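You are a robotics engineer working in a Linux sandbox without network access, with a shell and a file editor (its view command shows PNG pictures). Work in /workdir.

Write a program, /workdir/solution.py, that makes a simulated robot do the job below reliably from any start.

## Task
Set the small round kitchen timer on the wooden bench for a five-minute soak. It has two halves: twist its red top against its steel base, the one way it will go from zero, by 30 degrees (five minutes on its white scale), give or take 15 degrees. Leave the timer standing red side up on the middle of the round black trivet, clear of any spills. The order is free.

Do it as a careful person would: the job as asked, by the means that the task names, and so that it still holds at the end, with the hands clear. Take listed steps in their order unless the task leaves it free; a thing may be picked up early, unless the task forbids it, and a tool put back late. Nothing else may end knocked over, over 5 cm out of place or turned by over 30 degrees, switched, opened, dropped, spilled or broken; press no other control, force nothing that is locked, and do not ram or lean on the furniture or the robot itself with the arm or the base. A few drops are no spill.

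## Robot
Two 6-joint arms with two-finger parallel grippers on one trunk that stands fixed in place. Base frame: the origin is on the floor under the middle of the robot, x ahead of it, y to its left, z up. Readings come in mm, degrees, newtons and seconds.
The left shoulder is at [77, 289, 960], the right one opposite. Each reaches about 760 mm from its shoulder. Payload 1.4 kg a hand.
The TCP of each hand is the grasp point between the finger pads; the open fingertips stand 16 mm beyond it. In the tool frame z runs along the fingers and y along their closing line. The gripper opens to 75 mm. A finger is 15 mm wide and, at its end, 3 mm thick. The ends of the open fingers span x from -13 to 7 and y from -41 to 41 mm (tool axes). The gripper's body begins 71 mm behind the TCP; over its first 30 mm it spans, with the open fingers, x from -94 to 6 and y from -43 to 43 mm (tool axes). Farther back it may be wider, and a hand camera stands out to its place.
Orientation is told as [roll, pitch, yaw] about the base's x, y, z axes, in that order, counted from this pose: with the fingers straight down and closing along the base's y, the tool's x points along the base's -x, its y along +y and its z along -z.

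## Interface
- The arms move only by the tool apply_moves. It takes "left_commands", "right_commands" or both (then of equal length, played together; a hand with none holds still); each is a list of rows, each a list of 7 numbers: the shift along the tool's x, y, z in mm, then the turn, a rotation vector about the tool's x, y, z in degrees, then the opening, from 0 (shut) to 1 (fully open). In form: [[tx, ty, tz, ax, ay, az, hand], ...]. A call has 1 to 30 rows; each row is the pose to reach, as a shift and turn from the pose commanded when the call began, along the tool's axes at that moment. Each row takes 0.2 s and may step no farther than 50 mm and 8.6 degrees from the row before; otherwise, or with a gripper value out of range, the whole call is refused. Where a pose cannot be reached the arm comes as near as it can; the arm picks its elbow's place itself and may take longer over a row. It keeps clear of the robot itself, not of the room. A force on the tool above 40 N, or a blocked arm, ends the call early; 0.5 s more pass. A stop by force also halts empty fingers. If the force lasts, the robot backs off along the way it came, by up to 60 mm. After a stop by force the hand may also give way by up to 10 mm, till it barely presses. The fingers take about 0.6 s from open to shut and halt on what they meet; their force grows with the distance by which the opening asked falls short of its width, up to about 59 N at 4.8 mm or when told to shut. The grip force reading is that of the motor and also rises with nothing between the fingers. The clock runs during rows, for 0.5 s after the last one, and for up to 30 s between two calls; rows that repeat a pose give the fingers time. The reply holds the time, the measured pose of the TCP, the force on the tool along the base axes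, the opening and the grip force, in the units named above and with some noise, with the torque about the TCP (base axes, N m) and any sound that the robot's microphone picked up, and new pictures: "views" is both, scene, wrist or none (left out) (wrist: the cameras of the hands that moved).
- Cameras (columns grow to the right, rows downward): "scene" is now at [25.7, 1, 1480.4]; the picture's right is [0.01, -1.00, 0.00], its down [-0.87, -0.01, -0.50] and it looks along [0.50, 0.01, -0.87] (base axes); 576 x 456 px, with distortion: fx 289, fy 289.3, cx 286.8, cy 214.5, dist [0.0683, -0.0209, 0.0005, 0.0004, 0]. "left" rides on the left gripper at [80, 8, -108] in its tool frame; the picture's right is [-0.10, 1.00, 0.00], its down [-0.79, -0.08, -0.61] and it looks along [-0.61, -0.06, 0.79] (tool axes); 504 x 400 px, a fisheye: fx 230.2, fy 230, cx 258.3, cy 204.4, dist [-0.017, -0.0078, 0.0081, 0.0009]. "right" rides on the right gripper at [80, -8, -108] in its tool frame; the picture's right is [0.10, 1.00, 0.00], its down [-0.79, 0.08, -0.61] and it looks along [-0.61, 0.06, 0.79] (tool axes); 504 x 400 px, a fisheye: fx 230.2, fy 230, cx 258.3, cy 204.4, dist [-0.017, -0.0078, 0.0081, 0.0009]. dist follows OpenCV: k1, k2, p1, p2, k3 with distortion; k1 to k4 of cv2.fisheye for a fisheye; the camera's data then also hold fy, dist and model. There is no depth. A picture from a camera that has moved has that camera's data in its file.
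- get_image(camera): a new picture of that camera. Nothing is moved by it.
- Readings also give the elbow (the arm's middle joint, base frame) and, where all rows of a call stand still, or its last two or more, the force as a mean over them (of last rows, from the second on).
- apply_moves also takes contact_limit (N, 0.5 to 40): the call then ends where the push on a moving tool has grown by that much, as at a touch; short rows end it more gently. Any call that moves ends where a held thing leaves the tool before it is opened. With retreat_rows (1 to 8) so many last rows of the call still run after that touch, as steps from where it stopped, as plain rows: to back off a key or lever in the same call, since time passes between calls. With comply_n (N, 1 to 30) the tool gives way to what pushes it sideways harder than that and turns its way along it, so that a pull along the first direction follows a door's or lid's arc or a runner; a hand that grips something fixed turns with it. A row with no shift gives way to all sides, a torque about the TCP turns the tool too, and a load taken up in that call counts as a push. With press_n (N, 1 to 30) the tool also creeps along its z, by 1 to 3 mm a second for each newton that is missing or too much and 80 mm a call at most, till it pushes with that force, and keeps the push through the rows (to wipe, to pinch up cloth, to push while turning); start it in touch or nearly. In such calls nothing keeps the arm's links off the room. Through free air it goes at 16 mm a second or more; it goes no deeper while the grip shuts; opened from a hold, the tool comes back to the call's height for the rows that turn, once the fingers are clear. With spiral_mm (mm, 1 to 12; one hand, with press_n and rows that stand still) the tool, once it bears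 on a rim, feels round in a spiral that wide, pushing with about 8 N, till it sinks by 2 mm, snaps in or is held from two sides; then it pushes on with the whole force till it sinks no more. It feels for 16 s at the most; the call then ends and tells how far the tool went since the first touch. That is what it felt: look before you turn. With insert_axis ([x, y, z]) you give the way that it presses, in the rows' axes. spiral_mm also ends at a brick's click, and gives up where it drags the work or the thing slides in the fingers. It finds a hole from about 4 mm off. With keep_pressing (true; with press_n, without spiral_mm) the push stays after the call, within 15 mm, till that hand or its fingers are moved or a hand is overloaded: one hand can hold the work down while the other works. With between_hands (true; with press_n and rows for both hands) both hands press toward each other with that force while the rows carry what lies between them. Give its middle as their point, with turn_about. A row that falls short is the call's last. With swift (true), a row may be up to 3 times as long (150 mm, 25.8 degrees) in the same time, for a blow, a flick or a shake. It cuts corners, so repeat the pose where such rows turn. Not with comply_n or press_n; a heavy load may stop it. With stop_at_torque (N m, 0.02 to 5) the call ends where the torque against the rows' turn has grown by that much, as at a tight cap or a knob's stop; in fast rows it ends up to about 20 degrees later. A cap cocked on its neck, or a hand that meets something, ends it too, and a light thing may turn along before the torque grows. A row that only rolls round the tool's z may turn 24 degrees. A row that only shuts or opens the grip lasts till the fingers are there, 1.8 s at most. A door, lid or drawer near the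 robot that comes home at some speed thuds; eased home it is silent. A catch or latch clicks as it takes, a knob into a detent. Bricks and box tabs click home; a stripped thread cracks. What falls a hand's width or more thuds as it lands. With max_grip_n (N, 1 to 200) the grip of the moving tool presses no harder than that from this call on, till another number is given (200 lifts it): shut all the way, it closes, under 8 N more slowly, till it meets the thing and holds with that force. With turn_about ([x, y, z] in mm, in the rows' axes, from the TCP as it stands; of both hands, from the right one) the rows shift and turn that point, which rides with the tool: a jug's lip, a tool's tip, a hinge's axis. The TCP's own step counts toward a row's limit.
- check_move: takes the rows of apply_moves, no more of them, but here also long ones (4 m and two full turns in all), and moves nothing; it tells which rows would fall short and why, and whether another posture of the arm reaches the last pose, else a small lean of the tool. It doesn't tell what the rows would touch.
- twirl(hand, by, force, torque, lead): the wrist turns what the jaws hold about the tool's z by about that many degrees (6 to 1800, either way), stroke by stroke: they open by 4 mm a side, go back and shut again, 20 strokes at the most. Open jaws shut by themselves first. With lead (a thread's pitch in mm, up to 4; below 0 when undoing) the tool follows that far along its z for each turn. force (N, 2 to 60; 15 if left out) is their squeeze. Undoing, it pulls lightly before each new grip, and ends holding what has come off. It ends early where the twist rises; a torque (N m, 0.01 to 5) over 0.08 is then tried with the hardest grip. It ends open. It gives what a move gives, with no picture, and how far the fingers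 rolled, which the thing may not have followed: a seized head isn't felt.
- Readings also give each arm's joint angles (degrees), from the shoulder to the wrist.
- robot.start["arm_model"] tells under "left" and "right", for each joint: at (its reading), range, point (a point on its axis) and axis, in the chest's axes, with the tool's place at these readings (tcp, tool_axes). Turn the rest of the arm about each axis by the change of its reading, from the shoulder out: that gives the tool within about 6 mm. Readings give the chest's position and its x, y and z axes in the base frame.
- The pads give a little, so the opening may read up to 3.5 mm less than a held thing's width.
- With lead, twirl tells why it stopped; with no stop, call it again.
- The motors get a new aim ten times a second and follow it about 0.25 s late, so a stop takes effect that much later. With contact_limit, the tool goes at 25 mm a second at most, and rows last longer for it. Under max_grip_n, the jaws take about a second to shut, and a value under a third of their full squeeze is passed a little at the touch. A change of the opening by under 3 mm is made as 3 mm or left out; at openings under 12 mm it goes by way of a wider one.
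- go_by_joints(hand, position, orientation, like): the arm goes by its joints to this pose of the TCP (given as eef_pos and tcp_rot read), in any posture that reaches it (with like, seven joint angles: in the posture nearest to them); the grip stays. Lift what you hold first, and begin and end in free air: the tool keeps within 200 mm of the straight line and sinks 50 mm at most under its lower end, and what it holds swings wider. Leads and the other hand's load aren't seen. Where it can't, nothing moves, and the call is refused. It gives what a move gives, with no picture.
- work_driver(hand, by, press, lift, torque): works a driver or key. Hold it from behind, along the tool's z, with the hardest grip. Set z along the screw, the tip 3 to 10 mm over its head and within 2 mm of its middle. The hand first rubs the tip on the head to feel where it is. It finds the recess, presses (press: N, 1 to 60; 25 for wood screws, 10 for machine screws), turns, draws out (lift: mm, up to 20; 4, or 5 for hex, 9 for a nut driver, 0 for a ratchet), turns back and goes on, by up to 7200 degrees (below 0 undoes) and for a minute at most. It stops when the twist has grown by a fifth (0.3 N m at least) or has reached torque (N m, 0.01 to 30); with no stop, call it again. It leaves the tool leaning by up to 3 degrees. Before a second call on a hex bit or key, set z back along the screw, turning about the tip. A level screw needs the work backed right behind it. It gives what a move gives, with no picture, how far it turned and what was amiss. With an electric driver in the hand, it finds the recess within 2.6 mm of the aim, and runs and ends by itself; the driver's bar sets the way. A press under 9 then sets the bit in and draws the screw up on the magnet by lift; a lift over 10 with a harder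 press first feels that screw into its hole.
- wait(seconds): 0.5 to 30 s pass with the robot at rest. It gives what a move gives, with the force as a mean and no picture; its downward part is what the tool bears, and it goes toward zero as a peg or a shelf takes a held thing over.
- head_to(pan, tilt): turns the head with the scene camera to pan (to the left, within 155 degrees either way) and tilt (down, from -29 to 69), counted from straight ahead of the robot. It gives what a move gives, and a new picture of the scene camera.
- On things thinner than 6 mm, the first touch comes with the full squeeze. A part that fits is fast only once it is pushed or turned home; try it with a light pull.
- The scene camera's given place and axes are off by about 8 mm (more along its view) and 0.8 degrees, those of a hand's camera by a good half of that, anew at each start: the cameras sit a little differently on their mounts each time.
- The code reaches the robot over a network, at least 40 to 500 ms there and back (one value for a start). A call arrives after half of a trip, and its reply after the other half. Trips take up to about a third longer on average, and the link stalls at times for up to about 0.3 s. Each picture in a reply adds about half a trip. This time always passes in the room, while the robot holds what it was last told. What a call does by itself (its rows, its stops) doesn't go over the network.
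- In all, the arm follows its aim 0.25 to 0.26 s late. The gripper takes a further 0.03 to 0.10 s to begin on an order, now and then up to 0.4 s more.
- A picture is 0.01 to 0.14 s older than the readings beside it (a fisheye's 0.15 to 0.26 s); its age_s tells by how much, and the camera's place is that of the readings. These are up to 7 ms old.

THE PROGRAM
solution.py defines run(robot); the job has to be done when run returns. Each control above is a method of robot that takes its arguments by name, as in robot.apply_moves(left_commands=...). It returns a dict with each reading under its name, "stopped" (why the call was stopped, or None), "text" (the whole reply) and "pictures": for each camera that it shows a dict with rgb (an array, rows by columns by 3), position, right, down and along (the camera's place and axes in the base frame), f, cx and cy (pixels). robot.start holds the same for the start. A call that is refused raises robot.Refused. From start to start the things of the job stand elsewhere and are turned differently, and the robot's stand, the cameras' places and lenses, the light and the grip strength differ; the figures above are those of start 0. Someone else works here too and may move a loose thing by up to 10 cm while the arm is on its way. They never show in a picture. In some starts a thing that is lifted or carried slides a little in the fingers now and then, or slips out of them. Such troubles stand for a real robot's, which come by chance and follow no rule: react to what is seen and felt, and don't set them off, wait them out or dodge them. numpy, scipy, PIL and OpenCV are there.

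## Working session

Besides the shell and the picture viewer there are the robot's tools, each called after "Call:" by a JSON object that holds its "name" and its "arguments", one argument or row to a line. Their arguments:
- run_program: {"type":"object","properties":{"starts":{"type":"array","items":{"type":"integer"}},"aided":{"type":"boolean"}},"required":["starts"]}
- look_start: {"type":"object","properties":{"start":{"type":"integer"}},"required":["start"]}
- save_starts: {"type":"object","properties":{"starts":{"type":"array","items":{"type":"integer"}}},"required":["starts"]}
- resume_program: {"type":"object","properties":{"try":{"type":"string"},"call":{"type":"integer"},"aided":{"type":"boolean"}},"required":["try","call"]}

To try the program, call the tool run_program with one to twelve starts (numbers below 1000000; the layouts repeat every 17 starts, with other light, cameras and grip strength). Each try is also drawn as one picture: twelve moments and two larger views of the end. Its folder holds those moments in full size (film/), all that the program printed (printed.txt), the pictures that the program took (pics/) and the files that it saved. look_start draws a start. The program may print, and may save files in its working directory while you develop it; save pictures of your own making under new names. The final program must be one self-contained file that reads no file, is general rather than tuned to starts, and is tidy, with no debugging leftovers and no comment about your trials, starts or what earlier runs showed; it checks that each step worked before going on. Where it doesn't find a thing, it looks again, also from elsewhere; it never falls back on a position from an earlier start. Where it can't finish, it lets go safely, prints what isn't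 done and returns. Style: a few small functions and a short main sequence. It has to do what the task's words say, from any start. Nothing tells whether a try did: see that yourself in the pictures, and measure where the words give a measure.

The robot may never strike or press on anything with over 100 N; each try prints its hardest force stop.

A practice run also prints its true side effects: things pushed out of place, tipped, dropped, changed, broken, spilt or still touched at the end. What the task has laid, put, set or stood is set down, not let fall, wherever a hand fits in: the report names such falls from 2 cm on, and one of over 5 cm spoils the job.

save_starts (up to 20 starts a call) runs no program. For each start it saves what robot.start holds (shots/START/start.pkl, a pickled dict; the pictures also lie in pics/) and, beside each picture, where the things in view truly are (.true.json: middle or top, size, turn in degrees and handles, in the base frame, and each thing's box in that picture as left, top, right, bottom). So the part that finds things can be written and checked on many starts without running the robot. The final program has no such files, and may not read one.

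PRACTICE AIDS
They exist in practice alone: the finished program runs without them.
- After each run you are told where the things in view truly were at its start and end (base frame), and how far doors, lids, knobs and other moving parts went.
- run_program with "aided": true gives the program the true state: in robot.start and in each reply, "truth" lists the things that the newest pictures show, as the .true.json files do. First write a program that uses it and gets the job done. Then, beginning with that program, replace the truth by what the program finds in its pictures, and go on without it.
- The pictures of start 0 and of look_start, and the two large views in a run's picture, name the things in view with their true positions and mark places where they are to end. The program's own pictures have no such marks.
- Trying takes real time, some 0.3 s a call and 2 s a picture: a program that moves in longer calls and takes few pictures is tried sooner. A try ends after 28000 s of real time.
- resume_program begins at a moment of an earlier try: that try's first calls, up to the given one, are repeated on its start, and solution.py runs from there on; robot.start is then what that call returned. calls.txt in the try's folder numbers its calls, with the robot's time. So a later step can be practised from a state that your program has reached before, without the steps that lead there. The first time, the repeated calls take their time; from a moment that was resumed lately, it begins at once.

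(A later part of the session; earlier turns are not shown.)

```bash
cd /workdir; cat $(ls -d runs/* | tail -1)/printed.txt | sed 's/array//g' | cut -c1-200
```

```text
#1  t2.5 l p[300.2 380.5 997.1] r[0.6 0.7 0.1] lag[ 0.2  0.5 -2.9] F[ 1.8 -0.7 -1.3] w75.1   dial 0.0 base [469.0, 175.0, 757.0] yaw -49.0 tilt 0
None
#2  t6.0 r p[ 297.  -380.2 1000.7] r[-0.6  0.   0. ] lag[-3.  -0.2  0.7] F[-2.1  1.  -0.9] w75.1   dial 0.0 base [469.0, 175.0, 757.0] yaw -49.0 tilt 0
[ 7.7  7.3 -0.6]
#3  t7.6   dial 0.0 base [469.0, 175.0, 757.0] yaw -49.0 tilt 0
       find_timer (([474.2, 179.8, 740. ]), ([-0.4,  0.8]))
#4  t10.9 l p[471.8 182.1 871.4] r[ -0.1 -29.8 -16.3] lag[-2.4  2.3  1.4] F[-2.3  1.1  1.4] w75.1   dial 0.0 base [469.0, 175.0, 757.0] yaw -49.0 tilt 0
       find_timer (([466.2, 175. , 734.7]), ([-0.4,  0.9]))
===== 15 15 33
#5  t13.3 l p[470.2 174.8 824.5] r[ -0.5 -14.8  -0.4] lag[0.3 1.5 2.2] F[-4.8  1.4 -0.4] w75.1   dial 0.0 base [499.0, 96.0, 757.0] yaw -59.0 tilt 0
       find_timer (([492. , 112.2, 736.6]), ([-0.2,  1. ]))
#6  t15.8 l p[493.9 112.3 826.7] r[ -0.3 -14.   -0.5] lag[0.6 1.3 3.3] F[-5.1  3.1  0.7] w75.1   dial 0.0 base [499.0, 96.0, 757.0] yaw -59.0 tilt 0
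       find_timer (([498.3,  96.8, 739. ]), ([-0. ,  0.6]))
#7  t17.6 l p[499.6  96.9 829. ] r[ -0.3 -14.3  -0.7] lag[1.  1.4 4.3] F[-3.6  2.  -0.7] w75.1   dial 0.0 base [499.0, 96.0, 757.0] yaw -59.0 tilt 0
       find_timer (([498.7,  97.5, 739.1]), ([0.4, 0.3]))
#8  t19.3 l p[501.8  95.7 808.2] r[ -0.4 -14.6  -0.6] lag[3.8 0.1 7.4] F[ 0.5 -0.1  2.7] w75.1   dial 0.0 base [499.0, 96.0, 757.0] yaw -59.0 tilt 0
       find_timer (([498.3,  97.2, 739.9]), ([0.4, 0.8]))
#9  t21.1 l p[498.7  96.8 793.3] r[ -0.4 -14.6  -0.6] lag[3.5 0.1 6.8] F[-1.2  0.7  1.1] w75.1   dial 0.0 base [499.0, 96.0, 757.0] yaw -59.0 tilt 0
       find_timer (([498.1,  96.9, 739.7]), ([0.3, 1. ]))
#10 set_opening t22.8 l p[498.8  96.7 793.3] r[ -0.2 -14.7  -0.7] lag[ 3.6 -0.   6.8] F[-3.1  1.   2.1] w60.8   dial -0.0 base [499.0, 96.0, 757.0] yaw -59.0 tilt 0
       find_timer (([498. ,  97.1, 739.8]), ([0.5, 1. ]))
give [-35.   16.2 -53.6] [ 4.1  8.8 -0. ]
#11  t25.4 l p[498.   97.1 791.9] r[  0.1 -13.9  -0.7] lag[ 34.2 -15.8  52.2] F[-3.4  2.  14.2] w60.8   dial -0.0 base [500.0, 95.0, 757.0] yaw -59.0 tilt 0
       find_timer (([496.7,  98. , 738.4]), ([0.8, 1.6]))
#12  t28.9 l p[497.6  98.  791.9] r[ -1.4 -13.8 -32.3] lag[ 33.8 -14.9  52.2] F[-1.2  1.5 16.2] w60.8   dial 31.1 base [500.0, 95.0, 757.0] yaw -60.0 tilt 0
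       find_timer (([496.1,  97.3, 738.2]), ([0.3, 1.9]))
#13  t31.6 l p[498.9  97.6 793.7] r[ -1.3 -14.5 -32.9] lag[0.1 0.9 0.4] F[ 1.6 -0.1 -0.3] w60.8   dial 31.5 base [500.0, 95.0, 757.0] yaw -60.0 tilt 0
       find_timer (([497.7,  97. , 740.3]), ([0.3, 1.4]))
#14 set_opening t33.0 l p[498.9  97.5 793.6] r[ -1.2 -14.4 -33. ] lag[0.1 0.8 0.3] F[0.8 1.5 0.8] w74.8  
#15  t34.7 l p[495.2  99.6 833.1] r[ -1.3 -13.5 -33.1] lag[ -3.6   2.9 -10.2] F[-3.7  2.3 -2.8] w74.8  
#16  t36.7 l p[501.   96.4 833.9] r[  0.6 -30.4 -17.5] lag[-0.7  2.4 -6. ] F[ 4.5 -1.6 -1.4] w74.8   dial 30.9 base [500.0, 95.0, 757.0] yaw -60.0 tilt 0
       find_timer (([497.5,  96.7, 737.5]), ([-0.2,  1.4]))
       read_dial [211.1  29.3]
===== 25 15 -25
#17  t38.9 l p[499.5  93.7 835.1] r[ -1.  -25.1 -37. ] lag[-0.8 -1.   2.7] F[-4.2  0.8 -0.9] w74.8   dial 30.7 base [500.0, 95.0, 757.0] yaw -60.0 tilt 0
       find_timer (([497.8,  98.8, 737.7]), ([-0.5,  1.6]))
#18  t40.4 l p[501.   99.5 828.3] r[ -1.2 -24.  -36.8] lag[-0.1 -1.   4.3] F[-4.1  0.5 -0.2] w74.8   dial 30.5 base [500.0, 95.0, 757.0] yaw -60.0 tilt 0
       find_timer (([497.4,  98.3, 738.1]), ([-0.8,  1.9]))
#19  t42.3 l p[501.6  98.8 806.1] r[ -1.2 -24.1 -36.8] lag[ 1.9 -1.4  6.3] F[-0.8 -0.3  1.6] w74.8   dial 30.3 base [500.0, 95.0, 757.0] yaw -60.0 tilt 0
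       find_timer (([498.1,  97.9, 738.1]), ([-0.4,  1.7]))
#20  t44.1 l p[500.4  98.9 792.5] r[ -1.2 -24.2 -36.8] lag[ 2.6 -0.8  6.7] F[-1.3  0.4  1.7] w74.8   dial 30.2 base [500.0, 95.0, 757.0] yaw -60.0 tilt 0
       find_timer (([498.5,  97.5, 738.6]), ([-0.7,  1.6]))
#21 set_opening t45.8 l p[500.8  98.6 792.4] r[ -1.2 -24.4 -37.1] lag[ 3.  -1.1  6.6] F[ 1.8 -0.6  2.3] w60.8   dial 30.4 base [500.0, 95.0, 757.0] yaw -60.0 tilt 0
       find_timer (([498.8,  97.4, 738.2]), ([-0.8,  1.4]))
give [-50.9  22.3 -61. ] [ 5.7 12.1  0.1]
#22  t48.8 l p[499.   98.7 791. ] r[ -1.3 -23.4 -37.1] lag[ 49.1 -22.2  59.6] F[-3.9  1.3 16.7] w60.8   dial 30.3 base [500.0, 95.0, 757.0] yaw -60.0 tilt 0
       find_timer (([496.5,  97.8, 736.7]), ([-0.4,  2.2]))
#23  t51.9 l p[499.9  98.6 791.3] r[  0.  -23.  -13.1] lag[ 50.  -22.3  59.9] F[-5.2  1.9 16.7] w60.8   dial 6.9 base [501.0, 95.0, 757.0] yaw -59.0 tilt 0
       find_timer (([498.4,  98.3, 736.7]), ([0.1, 1.9]))
#24  t55.0 l p[501.9  98.1 793.1] r[ -0.3 -24.  -12.7] lag[ 1.1 -0.5  0.7] F[ 0.  -1.1 -0.1] w60.8   dial 6.8 base [501.0, 95.0, 757.0] yaw -59.0 tilt 0
       find_timer (([500.1,  97.9, 738.9]), ([-0.2,  1.1]))
#25 set_opening t56.4 l p[501.7  98.2 792.7] r[ -0.2 -24.  -12.6] lag[ 0.9 -0.4  0.3] F[ 2.3 -1.1  0. ] w74.8  
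#26  t58.1 l p[498.5  99.6 833.3] r[ -0.2 -22.7 -12.7] lag[-2.3  1.  -9.1] F[ 1.8 -1.4 -3.2] w74.8  
#27  t59.9 l p[499.6  95.9 832.5] r[ -0.3 -30.3 -24.3] lag[-1.2 -0.6 -5.2] F[ 2.8 -2.3 -0.5] w74.8   dial 6.3 base [501.0, 95.0, 757.0] yaw -59.0 tilt 0
       find_timer (([498.5,  98.2, 737.6]), ([-0.2,  1.7]))
       read_dial [213.    4.7]
===== 35 15 25
#28  t61.9 l p[502.3 101.4 826.4] r[ -0.5 -33.3 -12.3] lag[-0.2  2.3 -5.4] F[ 5.  -0.7 -0.4] w74.8   dial 6.1 base [501.0, 95.0, 757.0] yaw -59.0 tilt 0
       find_timer (([499.2,  96.1, 737.1]), ([-0.2,  1.1]))
#29  t63.6 l p[504.   94.2 815.5] r[ -1.  -34.9 -12.2] lag[3.4 0.3 7. ] F[0.9 1.2 1.4] w74.8   dial 5.9 base [501.0, 95.0, 757.0] yaw -59.0 tilt 0
       find_timer (([499.3,  95.7, 736.6]), ([-0.1,  1. ]))
#30  t65.4 l p[499.6  96.  802.1] r[ -1.  -34.7 -12.2] lag[2.5 0.5 6.5] F[0.1 0.3 1.4] w74.8   dial 5.8 base [501.0, 95.0, 757.0] yaw -59.0 tilt 0
       find_timer (([499.9,  95.5, 736.7]), ([-0.4,  1. ]))
#31  t66.9 l p[500.4  95.4 790.1] r[ -1.  -34.7 -12.2] lag[2.1 0.  5.9] F[-0.1  0.9  1.4] w74.8   dial 5.6 base [501.0, 95.0, 757.0] yaw -59.0 tilt 0
       find_timer (([500.2,  95.6, 736.4]), ([-0.2,  1.5]))
#32 set_opening t68.6 l p[500.6  95.6 790. ] r[ -1.  -34.6 -12.2] lag[2.3 0.2 5.8] F[-0.1  0.4  2.5] w60.8   dial 5.5 base [500.0, 94.0, 757.0] yaw -59.0 tilt 0
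       find_timer None
give [-65.3  28.3 -73.7] [ 6.9 15.8 -0.7]
#33  t72.0 l p[498.6  96.  787.9] r[ -0.5 -33.2 -12.6] lag[ 63.3 -27.9  71.6] F[-7.9  4.  22. ] w60.8   dial 5.2 base [501.0, 94.0, 758.0] yaw -60.0 tilt 1
       find_timer None
#34  t75.1 l p[501.8  96.5 787.3] r[ -2.3 -33.8 -36.4] lag[ 66.5 -27.4  71. ] F[-4.3  1.5 21. ] w60.8   dial 24.1 base [504.0, 94.0, 757.0] yaw -65.0 tilt 0
       find_timer (([501.2,  94.5, 733.9]), ([-0.6,  1.7]))
#35  t78.7 l p[503.9  95.5 790.2] r[ -1.8 -35.3 -36.6] lag[ 3.3 -0.1  0.2] F[ 2.1 -0.1 -0.6] w60.8   dial 24.0 base [504.0, 94.0, 758.0] yaw -66.0 tilt 1
       find_timer (([503. ,  94.3, 737.2]), ([-0.5,  1. ]))
#36 set_opening t80.0 l p[501.6  96.6 788.4] r[ -1.7 -35.1 -36.6] lag[ 1.   1.  -1.6] F[ 2.2 -0.7 -1.4] w74.8  
#37  t81.8 l p[497.8  98.3 831.8] r[ -1.9 -34.2 -36.5] lag[-2.8  2.7 -8.2] F[ 0.2  0.3 -2.3] w74.8  
#38  t83.5 l p[503.2  95.2 838.1] r[  0.  -31.3 -25.2] lag[0.2 2.3 3.5] F[-4.1  2.7 -0.3] w74.8   dial 23.4 base [504.0, 94.0, 757.0] yaw -66.0 tilt 0
       find_timer (([501.8,  94.7, 736.9]), ([-0.2,  1.4]))
       read_dial [206.8  22.7]
===== 35 20 -25
#39  t85.5 l p[505.4  90.5 829.1] r[ -0.8 -34.  -36.4] lag[ 1.5 -2.2  6.8] F[-0.1 -0.7  1.4] w74.8   dial 23.2 base [504.0, 94.0, 757.0] yaw -66.0 tilt 0
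       find_timer (([502. ,  96.5, 736.5]), ([-0.7,  1.7]))
#40  t87.1 l p[504.9  98.  824.5] r[ -1.7 -34.  -36.7] lag[ 1.8 -1.8  5.8] F[-1.1 -0.1  1.3] w74.8   dial 23.1 base [504.0, 94.0, 757.0] yaw -66.0 tilt 0
       find_timer (([502.3,  95.9, 736.5]), ([-0.9,  1.6]))
#41  t88.8 l p[504.6  98.  802.8] r[ -1.7 -34.  -36.7] lag[ 2.2 -0.8  6.2] F[ 0.6 -0.9  1.4] w74.8   dial 22.9 base [504.0, 94.0, 757.0] yaw -66.0 tilt 0
       find_timer (([503. ,  96. , 736.7]), ([-0.7,  1.5]))
#42  t90.5 l p[504.9  97.5 790.3] r[ -1.7 -33.9 -36.7] lag[2.7 0.1 5.8] F[ 0.2 -0.3  2.3] w74.8   dial 22.7 base [504.0, 94.0, 757.0] yaw -66.0 tilt 0
       find_timer (([503.4,  95.6, 737. ]), ([-0.8,  1.4]))
#43 set_opening t92.3 l p[504.7  97.1 790.2] r[ -1.7 -33.9 -36.7] lag[ 2.5 -0.3  5.7] F[-0.2  0.4  2.3] w60.8   dial 22.8 base [504.0, 94.0, 757.0] yaw -66.0 tilt 0
       find_timer (([502.8,  96.1, 737.3]), ([-0.8,  1.6]))
give [-83.9  37.3 -96.4] [ 9.5 20.2  0.6]
#44  t96.2 l p[501.5  97.8 783.1] r[ -2.5 -30.9 -36.5] lag[ 80.7 -36.6  89.3] F[-10.5   4.   28.1] w60.8   dial 23.3 base [505.0, 93.0, 758.0] yaw -65.0 tilt 2
       find_timer (([497.6,  97.3, 729.7]), ([0.3, 4.2]))
#45  t99.3 l p[507.6  92.1 781.5] r[  0.1 -32.1 -13.1] lag[ 86.8 -42.3  87.7] F[-5.2  1.1 25.6] w60.8   dial 17.6 base [513.0, 86.0, 757.0] yaw -46.0 tilt 0
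       find_timer None
#46  t103.5 l p[512.4  91.4 791.2] r[ -1.8 -35.2 -12. ] lag[ 7.7 -5.7  1. ] F[ 1.7 -1.1  0.6] w60.8   dial 16.5 base [512.0, 87.0, 758.0] yaw -47.0 tilt 1
       find_timer None
#47 set_opening t104.8 l p[507.6  94.2 788.1] r[ -1.2 -34.  -12.2] lag[ 2.9 -2.9 -2.1] F[ 2.9 -1.7 -1.3] w74.8  
#48  t106.6 l p[501.7  97.8 831.8] r[ -0.8 -32.6 -12.4] lag[-3.   0.7 -8.4] F[-1.1  0.9 -2.4] w74.8  
#49  t108.4 l p[505.5  93.5 838.7] r[ -0.3 -31.3 -24.6] lag[-0.9 -1.4  3.3] F[-4.3  1.1  1.2] w74.8   dial 16.1 base [512.0, 87.0, 757.0] yaw -48.0 tilt 0
       find_timer (([509.4,  90.6, 736.7]), ([-0.3,  1.9]))
       read_dial None
===== 25 20 25
#50  t110.3 l p[512.7  91.8 826. ] r[ -1.  -23.  -12.5] lag[-0.6 -0.6  3.7] F[-4.7  1.9  0.6] w74.8   dial 15.9 base [512.0, 87.0, 757.0] yaw -48.0 tilt 0
       find_timer (([509.3,  90. , 738.6]), ([0.2, 1.6]))
#51  t112.1 l p[514.4  89.7 808.4] r[ -1.1 -23.3 -12.3] lag[ 2.6 -0.7  7.5] F[ 0.2 -0.2  1.7] w74.8   dial 15.7 base [512.0, 87.0, 757.0] yaw -48.0 tilt 0
       find_timer (([510.1,  88.6, 738.5]), ([-0.1,  1.2]))
#52  t113.8 l p[511.1  90.4 791.6] r[ -1.1 -23.1 -12.2] lag[2.5 1.  6.6] F[1.  0.6 0.6] w74.8   dial 15.5 base [512.0, 87.0, 757.0] yaw -48.0 tilt 0
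       find_timer (([510.7,  87.9, 738.8]), ([-0.1,  0.8]))
#53 set_opening t115.6 l p[511.   90.  791.3] r[ -1.1 -23.1 -11.9] lag[2.4 0.6 6.3] F[-1.2  1.1  1.4] w61.0   dial 15.1 base [512.0, 88.0, 757.0] yaw -48.0 tilt 0
       find_timer (([511.6,  88.8, 738.2]), ([-0.3,  0.8]))
give [-65.4  29.2 -83.3] [ 7.1 15.9 -0.3]
#54  t119.1 l p[509.3  90.2 789.1] r[ -0.6 -20.9 -12. ] lag[ 63.7 -29.   81.1] F[-6.   3.3 24.8] w60.8   dial 14.3 base [512.0, 88.0, 757.0] yaw -48.0 tilt 1
       find_timer (([507.9,  90.1, 736.3]), ([0.7, 1.9]))
#55  t122.2 l p[509.4  91.4 789. ] r[ -2.2 -21.  -35.7] lag[ 63.8 -27.8  81. ] F[-3.   1.8 24.7] w60.8   dial 38.2 base [513.0, 88.0, 757.0] yaw -48.0 tilt 0
       find_timer (([507.3,  90.6, 736.2]), ([-0. ,  2.2]))
#56  t125.8 l p[511.5  90.6 791.8] r[ -1.8 -23.2 -36.2] lag[0.5 0.6 0.5] F[ 2.3 -0.3  0.8] w60.8   dial 38.6 base [512.0, 88.0, 757.0] yaw -49.0 tilt 1
       find_timer (([510.9,  88.4, 739.5]), ([-0.9,  0.9]))
#57 set_opening t127.1 l p[511.7  90.8 791.7] r[ -1.7 -23.2 -36.3] lag[0.7 0.8 0.4] F[ 2.9 -0.9  0.3] w74.8  
#58  t128.9 l p[508.   92.7 831.6] r[ -1.8 -22.3 -36.4] lag[-3.   2.7 -9.7] F[ 0.1  0.5 -1.9] w74.8  
#59  t130.7 l p[513.6  87.4 832.5] r[  0.2 -30.1 -25.4] lag[-0.1  2.2 -6. ] F[ 4.6 -1.8 -0.8] w74.8   dial 38.0 base [512.0, 88.0, 757.0] yaw -49.0 tilt 0
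       find_timer (([510. ,  89.1, 737.8]), ([-0.4,  1.5]))
       read_dial None
===== 15 20 -25
#60  t132.8 l p[511.3  87.8 836.5] r[ -0.8 -15.4 -37. ] lag[-1.3  0.3  3.7] F[-5.7  2.2 -1.2] w74.8   dial 37.8 base [512.0, 88.0, 757.0] yaw -49.0 tilt 0
       find_timer (([510.2,  91. , 739.7]), ([-0.9,  1.5]))
#61  t134.7 l p[514.   88.5 809.8] r[ -0.6 -15.5 -37.2] lag[ 0.9 -3.2  7.9] F[0.2 0.4 1.9] w74.8   dial 37.6 base [512.0, 88.0, 757.0] yaw -49.0 tilt 0
       find_timer (([510.4,  91.5, 740.3]), ([-0.6,  1.6]))
#62  t136.5 l p[512.6  92.1 794. ] r[ -0.5 -15.6 -37.2] lag[ 1.5 -3.1  7.6] F[-0.4 -0.1  1.8] w74.8   dial 37.4 base [512.0, 88.0, 757.0] yaw -49.0 tilt 0
       find_timer (([511.2,  91.6, 740. ]), ([-0.2,  1.7]))
#63 set_opening t138.2 l p[512.7  92.4 793.8] r[ -0.8 -15.5 -37.2] lag[ 1.6 -2.8  7.4] F[-5.   2.6  1.1] w60.5   dial 37.4 base [512.0, 88.0, 757.0] yaw -49.0 tilt 0
       find_timer (([510.7,  92.2, 740.1]), ([0.3, 1.9]))
give [-50.   21.5 -76.2] [ 5.7 12.6 -0.1]
#64  t141.4 l p[511.   92.3 792. ] r[ -1.1 -13.9 -37.3] lag[ 48.3 -21.6  74.4] F[-1.4 -0.1 22.1] w60.5   dial 37.2 base [513.0, 88.0, 757.0] yaw -49.0 tilt 1
       find_timer (([508.6,  91.9, 738. ]), ([0.3, 2.7]))
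#65  t144.5 l p[511.1  91.5 791.8] r[  0.2 -13.5 -13.1] lag[ 48.4 -22.4  74.2] F[-2.2  1.4 21.9] w60.5   dial 13.2 base [513.0, 88.0, 757.0] yaw -48.0 tilt 0
       find_timer (([509.4,  91.4, 737.9]), ([0.2, 2.1]))
#66  t147.8 l p[512.8  91.5 794.5] r[ -0.1 -15.1 -12.5] lag[ 0.1 -0.9  0.7] F[ 1.4 -1.2  0.8] w60.5   dial 12.8 base [513.0, 88.0, 758.0] yaw -48.0 tilt 1
       find_timer (([512.3,  90.8, 740.3]), ([-0.4,  0.7]))
#67 set_opening t149.2 l p[512.7  91.5 794.5] r[ -0.1 -15.1 -12.6] lag[ 0.  -0.9  0.7] F[ 1.6 -2.5  0.4] w74.5  
#68  t151.0 l p[509.1  93.4 833.4] r[  0.2 -14.  -12.7] lag[ -3.6   1.  -10.4] F[ 1.4 -0.6 -2.3] w74.5  
#69  t152.9 l p[513.6  91.5 835.4] r[ -0.1 -30.1 -24.4] lag[-1.2  0.9 -5. ] F[ 4.4 -2.2 -0.7] w74.5   dial 12.2 base [512.0, 88.0, 757.0] yaw -49.0 tilt 0
       find_timer (([510.5,  90.3, 737.7]), ([-0.5,  1.6]))
       read_dial None
```

```bash
cd /workdir; ls; ls dev runs; cat dev/p1_vision.py
```

```text
dev
pics
runs
shots
solution.py
start0
dev:
base.py
calib.py
e1.py
e2.py
e3.py
e4.py
e5.py
fitprof.py
kin.py
m1.png
m2.png
p1_vision.py
p2_hand.py
reach.py
stiff.py
t_start.py
tips.py
tips2.py
tips3.py
v.png
vis.py
wrap.py

runs:
002_start2
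003_start0
004_start0
005_start15
006_start6
"""Set the kitchen timer to five minutes and stand it on the middle of the trivet.

One hand takes the red top, presses the steel base on to the bench so that it stays put, and
twists. The setting is then read off the scale, and the timer is carried low to the trivet.
Lengths are in mm and angles in degrees, in the robot's base frame.
"""
from collections import namedtuple

import cv2
import numpy as np
from scipy.ndimage import gaussian_filter1d, map_coordinates
from scipy.optimize import least_squares
from scipy.spatial.transform import Rotation

BENCH = 740.0                       # height of the bench top
TIMER_RADIUS = 31.0
CAP = [(31, 49), (29.5, 54), (27, 56), (15, 60.9), (0, 62)]     # (radius, height) of the red top
POINTER_HEIGHTS = np.arange(26.0, 32.0)                         # the red mark on the steel base
NUMERAL_HEIGHTS = np.arange(42.0, 47.1, 0.5)                    # one numeral every 60 degrees
NUMERAL_OFFSET = 3.0                # a numeral stands this far beside its own tick
TRIVET_RADIUS, TRIVET_HEIGHT = 90.0, 18.0
RIM = [(90, 10), (90, 18)]          # (radius, height) of the trivet's rim

UP = np.array([0.0, 0.0, 1.0])
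Body = namedtuple("Body", "foot upright")       # middle of a thing's underside, and its lean


class Unfinished(Exception):
    """The job cannot be carried on."""


# ---------------------------------------------------------------- geometry

def unit(v):
    return v / np.linalg.norm(v, axis=-1, keepdims=True)


def wrap(angle):
    return (angle + 180) % 360 - 180


def bearing(v):
    return np.degrees(np.arctan2(v[1], v[0]))


def heading(angle):
    angle = np.radians(angle)
    return np.stack([np.cos(angle), np.sin(angle), np.zeros_like(angle)], axis=-1)


def apart(a, b):
    """Distance across the bench."""
    return np.linalg.norm((a - b)[..., :2], axis=-1)


def turned(vector):
    return Rotation.from_rotvec(vector, degrees=True).as_matrix()


def turn_of(matrix):
    return Rotation.from_matrix(matrix).as_rotvec(degrees=True)


def surface(body, profile):
    """Points on a round thing of this profile."""
    ring = heading(np.arange(0, 360, 5.0))
    return body.foot + np.vstack([r * ring + z * UP for r, z in profile]) @ body.upright.T


def bench_grid(xs, ys):
    return np.stack(np.meshgrid(xs, ys, [BENCH]), axis=-1).reshape(-1, 3)


# ---------------------------------------------------------------- seeing

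class View:
    """A picture together with its camera's place and lens."""

    def __init__(self, picture, shift=0.0):
        self.rgb = picture["rgb"].astype(np.float32)
        self.origin = np.asarray(picture["position"]) + shift
        self.axes = np.column_stack([picture[key] for key in ("right", "down", "along")])
        self.focal = np.array([picture["f"], picture["fy"]])
        self.centre = np.array([picture["cx"], picture["cy"]])
        self.angles = np.linspace(0, 1.05, 300)
        t, k = self.angles, np.asarray(picture["dist"])
        if picture["model"] != "fisheye":
            t, k = np.tan(t), k[[0, 1, 4]]
        self.radii = t * np.polyval([*k[::-1], 1], t * t)

    def pixels(self, points):
        v = (points - self.origin) @ self.axes
        angle = np.arctan2(np.linalg.norm(v[..., :2], axis=-1), v[..., 2])
        radius = np.interp(angle, self.angles, self.radii, right=5.0)
        return self.centre + self.focal * radius[..., None] * unit(v[..., :2] + 1e-9)

    def rays(self, pixels):
        m = (pixels - self.centre) / self.focal + 1e-9
        angle = np.interp(np.linalg.norm(m, axis=-1), self.radii, self.angles)[..., None]
        return np.concatenate([np.sin(angle) * unit(m), np.cos(angle)], axis=-1) @ self.axes.T

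    def redness(self):
        """About 0 on wood and grey and over 1 on red, whatever the colour cast."""
        r, g, b = np.log(cv2.GaussianBlur(self.rgb, (0, 0), 0.7) + 10).transpose(2, 0, 1)
        hue, warmth, lit = r - 2 * g + b, r - g, g > np.median(g)
        return np.minimum(hue - np.median(hue[lit]), 1.5 * (warmth - np.median(warmth[lit])))


def sample(image, pixels):
    """The image's values at these pixels; not a number outside it."""
    return map_coordinates(image, [pixels[..., 1], pixels[..., 0]], order=1, cval=np.nan)


def edge_near(image, pixels, reach, least):
    """Where the image falls most steeply outwards, near the convex outline of these pixels."""
    hull = cv2.convexHull(pixels.astype(np.float32))[:, 0]
    hull = np.vstack([hull, hull[:1]])
    length = np.r_[0, np.cumsum(np.linalg.norm(np.diff(hull, axis=0), axis=1))]
    stations = np.linspace(0, length[-1], 90, endpoint=False)
    points = np.column_stack([np.interp(stations, length, hull[:, k]) for k in (0, 1)])
    normals = unit(np.roll(points, -2, 0) - np.roll(points, 2, 0))[:, ::-1] * [1, -1]
    steps = np.arange(-reach, reach + 0.1, 0.25)
    values = sample(image, points[:, None] + steps[:, None] * normals[:, None])
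    fall = np.nan_to_num(-4 * gaussian_filter1d(values, 3, order=1, mode="nearest"))
    return (points + steps[fall.argmax(1), None] * normals)[fall.max(1) > least]


def fit_outline(view, edge, profile, guess):
    """The pose at which a round thing shows this edge, and the number of points that agree."""
    rays = view.rays(edge)
    middle = unit(guess.foot + profile[0][1] * UP - view.origin)
    across = unit(np.cross(middle, view.axes[:, 0]))
    frame = np.column_stack([across, np.cross(middle, across), middle])
    sides = heading(np.arange(0, 360, 3.0))[:, :2].T
    height_weight = np.sum((guess.foot - view.origin) ** 2) / 4e5     # size tells little from afar

    def extents(directions):
        local = directions @ frame
        return local[:, :2] / np.maximum(local[:, 2:], 1e-3) @ sides

    def body(x):
        return Body(guess.foot + x[:3], turned([x[3], x[4], 0]) @ guess.upright)

    def misses(x):
        return (seen - extents(surface(body(x), profile) - view.origin).max(0)).max(1) * view.focal[0]

    def residuals(x, scale):
        miss = misses(x)
        softened = scale * np.sign(miss) * np.sqrt(np.log1p((miss / scale) ** 2))
        return np.r_[softened, height_weight * (guess.foot[2] + x[2] - BENCH), x[3:] / 3]

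    seen, x = extents(rays), np.zeros(5)
    for scale in (3.0, 0.6):
        x = least_squares(residuals, x, args=(scale,), ftol=1e-3, max_nfev=20).x
    return body(x), np.sum(np.abs(misses(x)) < 1.0)


def lean_of(body):
    return np.linalg.norm(turn_of(body.upright)[:2])


def find_timer(view):
    """The timer, told by the size, height and shape of its red top; None if it is not seen."""
    mask = cv2.morphologyEx(np.uint8(view.redness() > 0.45), cv2.MORPH_OPEN, np.ones((3, 3)))
    red = view.rgb[..., 0] - 1.25 * view.rgb[..., 1]
    best, most = None, 55
    for blob in cv2.findContours(mask, cv2.RETR_EXTERNAL, cv2.CHAIN_APPROX_NONE)[0]:
        if cv2.contourArea(blob) < 50:
            continue
        rays = view.rays(blob[:, 0])
        middle = unit(rays.mean(0))
        distance = TIMER_RADIUS / np.linalg.norm(np.cross(rays, middle), axis=1).max()
        foot = view.origin + distance * middle - CAP[1][1] * UP
        if abs(foot[2] - BENCH - 15) > 30 + 0.2 * distance:
            continue
        edge = edge_near(red, blob[:, 0], 4, 5)
        if len(edge) > most:
            timer, agree = fit_outline(view, edge, CAP, Body(foot, np.eye(3)))
            on_bench = 280 < timer.foot[0] < 800 and abs(timer.foot[1]) < 550
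            if agree > most and on_bench and lean_of(timer) < 40:
                best, most = timer, agree
    return best


def find_trivet(view, places, upright=np.eye(3)):
    """The trivet, a dark disc with light wood round it, near one of these places, or None."""
    light = cv2.GaussianBlur(view.rgb[..., 0], (0, 0), 0.7)
    ring = heading(np.arange(0, 360, 12.0))
    rings = np.array([r * ring for r in TRIVET_RADIUS + np.array([-12, -4, 10, 20])])
    rings = (rings + TRIVET_HEIGHT * UP) @ upright.T
    values = sample(light, view.pixels(places[:, None, None] + rings))
    inside, outside = values[:, :2].min(1), values[:, 2:].min(1)
    score = np.nan_to_num((outside - inside) / (outside + inside + 10)).clip(0, 0.35).sum(1)
    trivet = Body(places[score.argmax()], upright)
    distance = np.linalg.norm(trivet.foot - view.origin)
    for reach in (14, 8, 4, 0):
        outline = view.pixels(surface(trivet, RIM))
        edge = edge_near(-light, outline, 3 + reach * view.focal[0] / distance, 4)
        if len(edge) < 20:
            return None
        trivet, agree = fit_outline(view, edge, RIM, trivet)
    return trivet if agree > 30 and lean_of(trivet) < 12 else None


def read_dial(view, timer):
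    """The way the pointer faces and the angle that it shows on the scale; None if it is hidden."""
    towards = timer.upright.T @ (view.origin - timer.foot)
    half = np.degrees(np.arccos(TIMER_RADIUS / max(apart(towards, 0), 50))) - 15
    angles = bearing(towards) + np.arange(-half, half)

    def around(image, heights):
        wall = TIMER_RADIUS * heading(angles) + heights[:, None, None] * UP
        return sample(image, view.pixels(timer.foot + wall @ timer.upright.T)).mean(0)

    red, white = around(view.redness(), POINTER_HEIGHTS), around(view.rgb[..., 1], NUMERAL_HEIGHTS)
    if np.isnan(red + white).any() or red.max() - np.median(red) < 0.2:
        return None
    pointer = angles[gaussian_filter1d(red, 1.5).argmax()]
    paper = cv2.morphologyEx(white[None], cv2.MORPH_CLOSE, np.ones((1, 25)))[0]
    ink = (0.92 - white / paper).clip(0)
    phase = np.degrees(np.angle(np.sum(ink * np.exp(6j * np.radians(angles))))) / 6
    if ink.sum() < 0.5:
        return None
    return pointer, (pointer - phase - NUMERAL_OFFSET + 7) % 60 - 7
```

```bash
cd /workdir; cat dev/p2_hand.py; echo ------; cat dev/e5.py; echo ------; cat dev/wrap.py; echo -----; cat dev/t_start.py
```

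```text
# ---------------------------------------------------------------- the hands

FINGERS_DOWN = np.diag([-1.0, 1.0, -1.0])
FINGERTIP = np.array([7.0, 0.0, 16.0])          # tool frame, between the open fingers' corners
FINGER_GAP = 75.0
JOINT_STIFFNESS = np.array([80, 80, 80, 80, 10, 10, 10.0])      # N m per radian


def posture(yaw, tilt):
    """Tool axes with the fingers leaning `tilt` from the vertical towards the bearing `yaw`."""
    return turned(yaw * UP) @ turned([0, -tilt, 0]) @ FINGERS_DOWN


def finger_corner(patch, outwards, downwards):
    """Inner edge and tip of the dark finger in a patch, or None if it does not stand out."""
    level = (np.percentile(patch[downwards > 20], 20) + np.median(patch[downwards < 20])) / 2
    labels = cv2.connectedComponents(np.uint8(patch < level))[1]
    finger = labels == np.bincount(labels[-1], weights=labels[-1] > 0).argmax()
    top = finger.any(1).argmax()
    inner = outwards[finger[top + 24:top + 80].argmax(1)]
    wedge = top > 0 and len(inner) > 40 and 320 < finger[top:top + 24].sum() < 700
    return (np.median(inner), downwards[top]) if wedge and inner.std() < 0.7 else None


class Hand:
    """One arm: its readings, the pose last commanded, and its camera."""

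    def __init__(self, robot, name):
        self.robot, self.name = robot, name
        self.model = robot.start["arm_model"][name]
        self.shoulder = np.array(self.model["point"][0]) + robot.start["chest position"]
        self.note(robot.start)
        self.aim, self.aim_axes, self.opening = self.tcp, self.axes, 1.0
        self.brightest, self.camera_shift = 0.0, None

    def note(self, reply):
        self.reply = reply
        self.tcp = np.array(reply[f"{self.name}_eef_pos"])
        turn = Rotation.from_euler("xyz", reply[f"{self.name}_tcp_rot"], degrees=True)
        self.axes = turn.as_matrix() @ FINGERS_DOWN

    def command(self, point, axes, step=30.0, turn_step=6.0, look=False):
        """Command this pose along a straight line; tell whether the call ran as asked."""
        shift, turn = self.aim_axes.T @ (point - self.aim), turn_of(self.aim_axes.T @ axes)
        count = max(np.linalg.norm(shift) / step, np.linalg.norm(turn) / turn_step, 1)
        count = min(int(np.ceil(count)), 28)
        shares = [k / count for k in range(1, count + 1)] + [1.0, 1.0] * look
        rows = [np.r_[share * shift, share * turn, self.opening].tolist() for share in shares]
        self.note(self.robot.apply_moves(**{f"{self.name}_commands": rows},
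                                         views="wrist" if look else "none"))
        whole = not self.reply["stopped"] and "out of reach" not in self.reply["text"]
        self.aim, self.aim_axes = (point, axes) if whole else (self.tcp, self.axes)
        return whole

    def steer(self, shift, axes=None, **how):
        """Shift the hand as it is read, and turn it to these axes, allowing for its lag."""
        turn = np.eye(3) if axes is None else axes @ self.axes.T
        return self.command(self.aim + shift, turn @ self.aim_axes, **how)

    def set_opening(self, opening, look=False):
        self.opening = opening
        self.steer(np.zeros(3), look=look)

    def holds_timer(self):
        width = self.reply[f"{self.name}_gripper_width"]
        return abs(width - 2 * TIMER_RADIUS) < 5 and not self.reply["stopped"]

    def give(self, force):
        """How far to shift and turn the command so that the soft joints push with this force."""
        turn, offset, joints = np.eye(3), np.zeros(3), []
        angles = np.array(self.reply[f"{self.name}_joint angles"]) - self.model["at"]
        for point, axis, angle in zip(np.array(self.model["point"]), np.array(self.model["axis"]), angles):
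            joints.append((turn @ point + offset, turn @ axis))
            step = turned(axis * angle)
            turn, offset = turn @ step, offset + turn @ (point - step @ point)
        tcp = turn @ self.model["tcp"] + offset
        levers = np.array([np.cross(axis, tcp - point) for point, axis in joints])
        bends = levers @ force / 1000 / JOINT_STIFFNESS
        return bends @ levers, turned(np.degrees(bends @ [axis for _, axis in joints]))

    def view(self):
        shift = np.zeros(3) if self.camera_shift is None else self.axes @ self.camera_shift
        return View(self.reply["pictures"][self.name], shift)

    def calibrate(self):
        """Find how the camera truly sits from the open fingertips, the same in every picture."""
        if self.camera_shift is not None:
            return
        view = self.view()
        self.brightest = np.maximum(self.brightest, view.rgb[..., 0])
        sight = FINGERTIP - self.axes.T @ (view.origin - self.tcp)
        side = np.array([0.0, 1.0, 0.0])
        down = unit(np.cross(sight, side))
        outwards, downwards = np.arange(20, 70, 0.25), np.arange(-18, 36, 0.25)
        corners = []
        for sign in (-1, 1):
            plane = FINGERTIP + sign * outwards[:, None] * side + downwards[:, None, None] * down
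            patch = sample(self.brightest, view.pixels(self.tcp + plane @ self.axes.T))
            corners.append(finger_corner(patch, outwards, downwards))
        if None in corners or abs(corners[0][1] - corners[1][1]) > 2:
            return
        (left, left_tip), (right, right_tip) = corners
        seen = sight + side * (right - left) / 2 + down * (left_tip + right_tip) / 2
        self.camera_shift = sight - seen * FINGER_GAP / (left + right)
------
GRIP=54.
def run(robot):
    L,R=Hand(robot,'left'),Hand(robot,'right')
    for h in (L,R):
        h.calibrate(); h.command(np.array([300,np.sign(h.shoulder[1])*380,1000.]),posture(0,0),look=True); h.calibrate(); print(h.camera_shift)
    v=View(robot.head_to(pan=0,tilt=58)['pictures']['scene']); timer=find_timer(v)
    h=L
    h.command(timer.foot+130*UP,posture(bearing(timer.foot-h.shoulder),30),look=True); h.calibrate(); timer=find_timer(h.view())
    for tilt,press,ang in ((15,15,33),(25,15,-25),(35,15,25),(35,20,-25),(25,20,25),(15,20,-25)):
        yaw=bearing(timer.foot-h.shoulder)
        if apart(timer.foot,h.shoulder)>465+4.3*tilt: continue
        print('=====',tilt,press,ang)
        for _ in range(12):
            off=timer.upright.T@(h.tcp-timer.foot)-GRIP*UP; miss,gap=apart(off,0),off[2]
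            if _ and miss<4 and abs(gap)<2.5: break
            height=35 if miss>6 or not _ else 12 if gap>22 else 0
            h.steer(timer.foot+timer.upright@UP*(GRIP+height)-h.tcp,timer.upright@posture(yaw+ang/2,tilt) if height==35 else None,step=12,look=True)
            timer=find_timer(h.view())
        h.set_opening(0.,look=True); find_timer(h.view())
        axis=timer.upright@UP; tcp,axes=h.tcp,h.axes
        sh,tu=h.give(-press*axis); print('give',sh,turn_of(tu))
        h.command(tcp+sh,tu@axes,step=10,look=True); find_timer(h.view())
        axes=turned(-ang*axis)@axes
        h.command(tcp+sh,tu@axes,turn_step=3,look=True); find_timer(h.view())
        h.command(tcp,axes,step=10,look=True); find_timer(h.view())
        h.set_opening(1.)
        h.steer(50*UP,step=12)
        h.steer(timer.foot+90*UP-h.tcp,posture(yaw,30),look=True); timer=find_timer(h.view()); read_dial(h.view(),timer)
------


# ======== development wrapper
import pickle as _pk, time as _tm
np.set_printoptions(precision=1, suppress=True, linewidth=220)
class _Proxy:
    def __init__(s, r): s._r = r; s.start = r.start; s.Refused = r.Refused; s.log = [('start', {}, r.start, {})]
    def __getattr__(s, name):
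        f = getattr(s._r, name)
        def call(**kw):
            import sys
            rep = f(**kw); fr = sys._getframe(1); names = []; me = fr.f_locals.get('self')
            while fr and len(names) < 6 and fr.f_code.co_name != '_run': names.append(fr.f_code.co_name); fr = fr.f_back
            names = [n for n in names if n not in ('command', 'steer', 'run', '<module>')]
            extra = {'shift': getattr(me, 'camera_shift', None), 'hand': getattr(me, 'name', None)}
            s.log.append(('/'.join(names[::-1]), kw, rep, extra))
            t = ''
            if rep.get('pictures'):
                for o in rep.get('truth', []) or []:
                    if o['name'] == 'dial': t += ' dial %s' % o['now']
                    if o['name'] == 'kitchen timer': t += ' base %s yaw %s tilt %s' % (o['centre'], o['yaw'], o['tilt'])
            h = extra['hand']; line = '#%d %s t%s' % (len(s.log) - 1, s.log[-1][0], rep.get('t'))
            if h and name == 'apply_moves':
                row = np.array(kw[h + '_commands'][-1]); aim = me.aim + me.aim_axes @ row[:3]; p = np.array(rep[h + '_eef_pos'])
                line += ' %s p%s r%s lag%s F%s w%s' % (h[0], p, np.array(rep[h + '_tcp_rot']), p - aim, np.array(rep[h + '_contact_force']), rep[h + '_gripper_width'])
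            print(line, rep.get('stopped') or '', t)
            for l in rep['text'].split('\n'):
                if not l.startswith(('t:', 'left_', 'right_', 'chest', 'head', 'left joints', 'right joints', 'taken')): print('      !!', l)
            return rep
        return call
def _spy(name):
    f = globals()[name]
    def g(*a, **k):
        o = f(*a, **k)
        print('      ', name, (o.foot, turn_of(o.upright)[:2]) if isinstance(o, Body) else np.array(o) if o is not None else None)
        return o
    globals()[name] = g
for _n in ('find_timer', 'find_trivet', 'read_dial'): _spy(_n)
_inner = run
def _run(p): _inner(p)
def run(robot):
    p = _Proxy(robot)
    try: _run(p)
    finally: _pk.dump(p.log, open('log.pkl', 'wb'))
-----
import sys,pickle,json,time; sys.path.insert(0,'dev')
from p1_vision import *
np.set_printoptions(precision=1,suppress=True,linewidth=200)
for i in range(17):
    s=pickle.load(open(f'shots/{i}/start.pkl','rb'))
    tr={}
    for c in ('scene','left','right'):
        for o in json.load(open(f'shots/{i}/pics/000_{c}.true.json'))['things']:
            if 'centre' in o: tr[o['name']]=np.array([*o['centre'][:2],740])
    for c in ('scene','left','right'):
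        v=View(s['pictures'][c]); t0=time.time()
        t=find_timer(v); t1=time.time()
        k=find_trivet(v,bench_grid(np.arange(330,760,10.),np.arange(-450,451,10.)))
        f=lambda b,n: 'None' if b is None else '%s %s'%(b.foot-tr.get(n,0),turn_of(b.upright)[:2])
        print(i,c[0],'timer %-36s trivet %-36s'%(f(t,'kitchen timer'),f(k,'trivet')),'%.2f %.2f'%(t1-t0,time.time()-t1))
```

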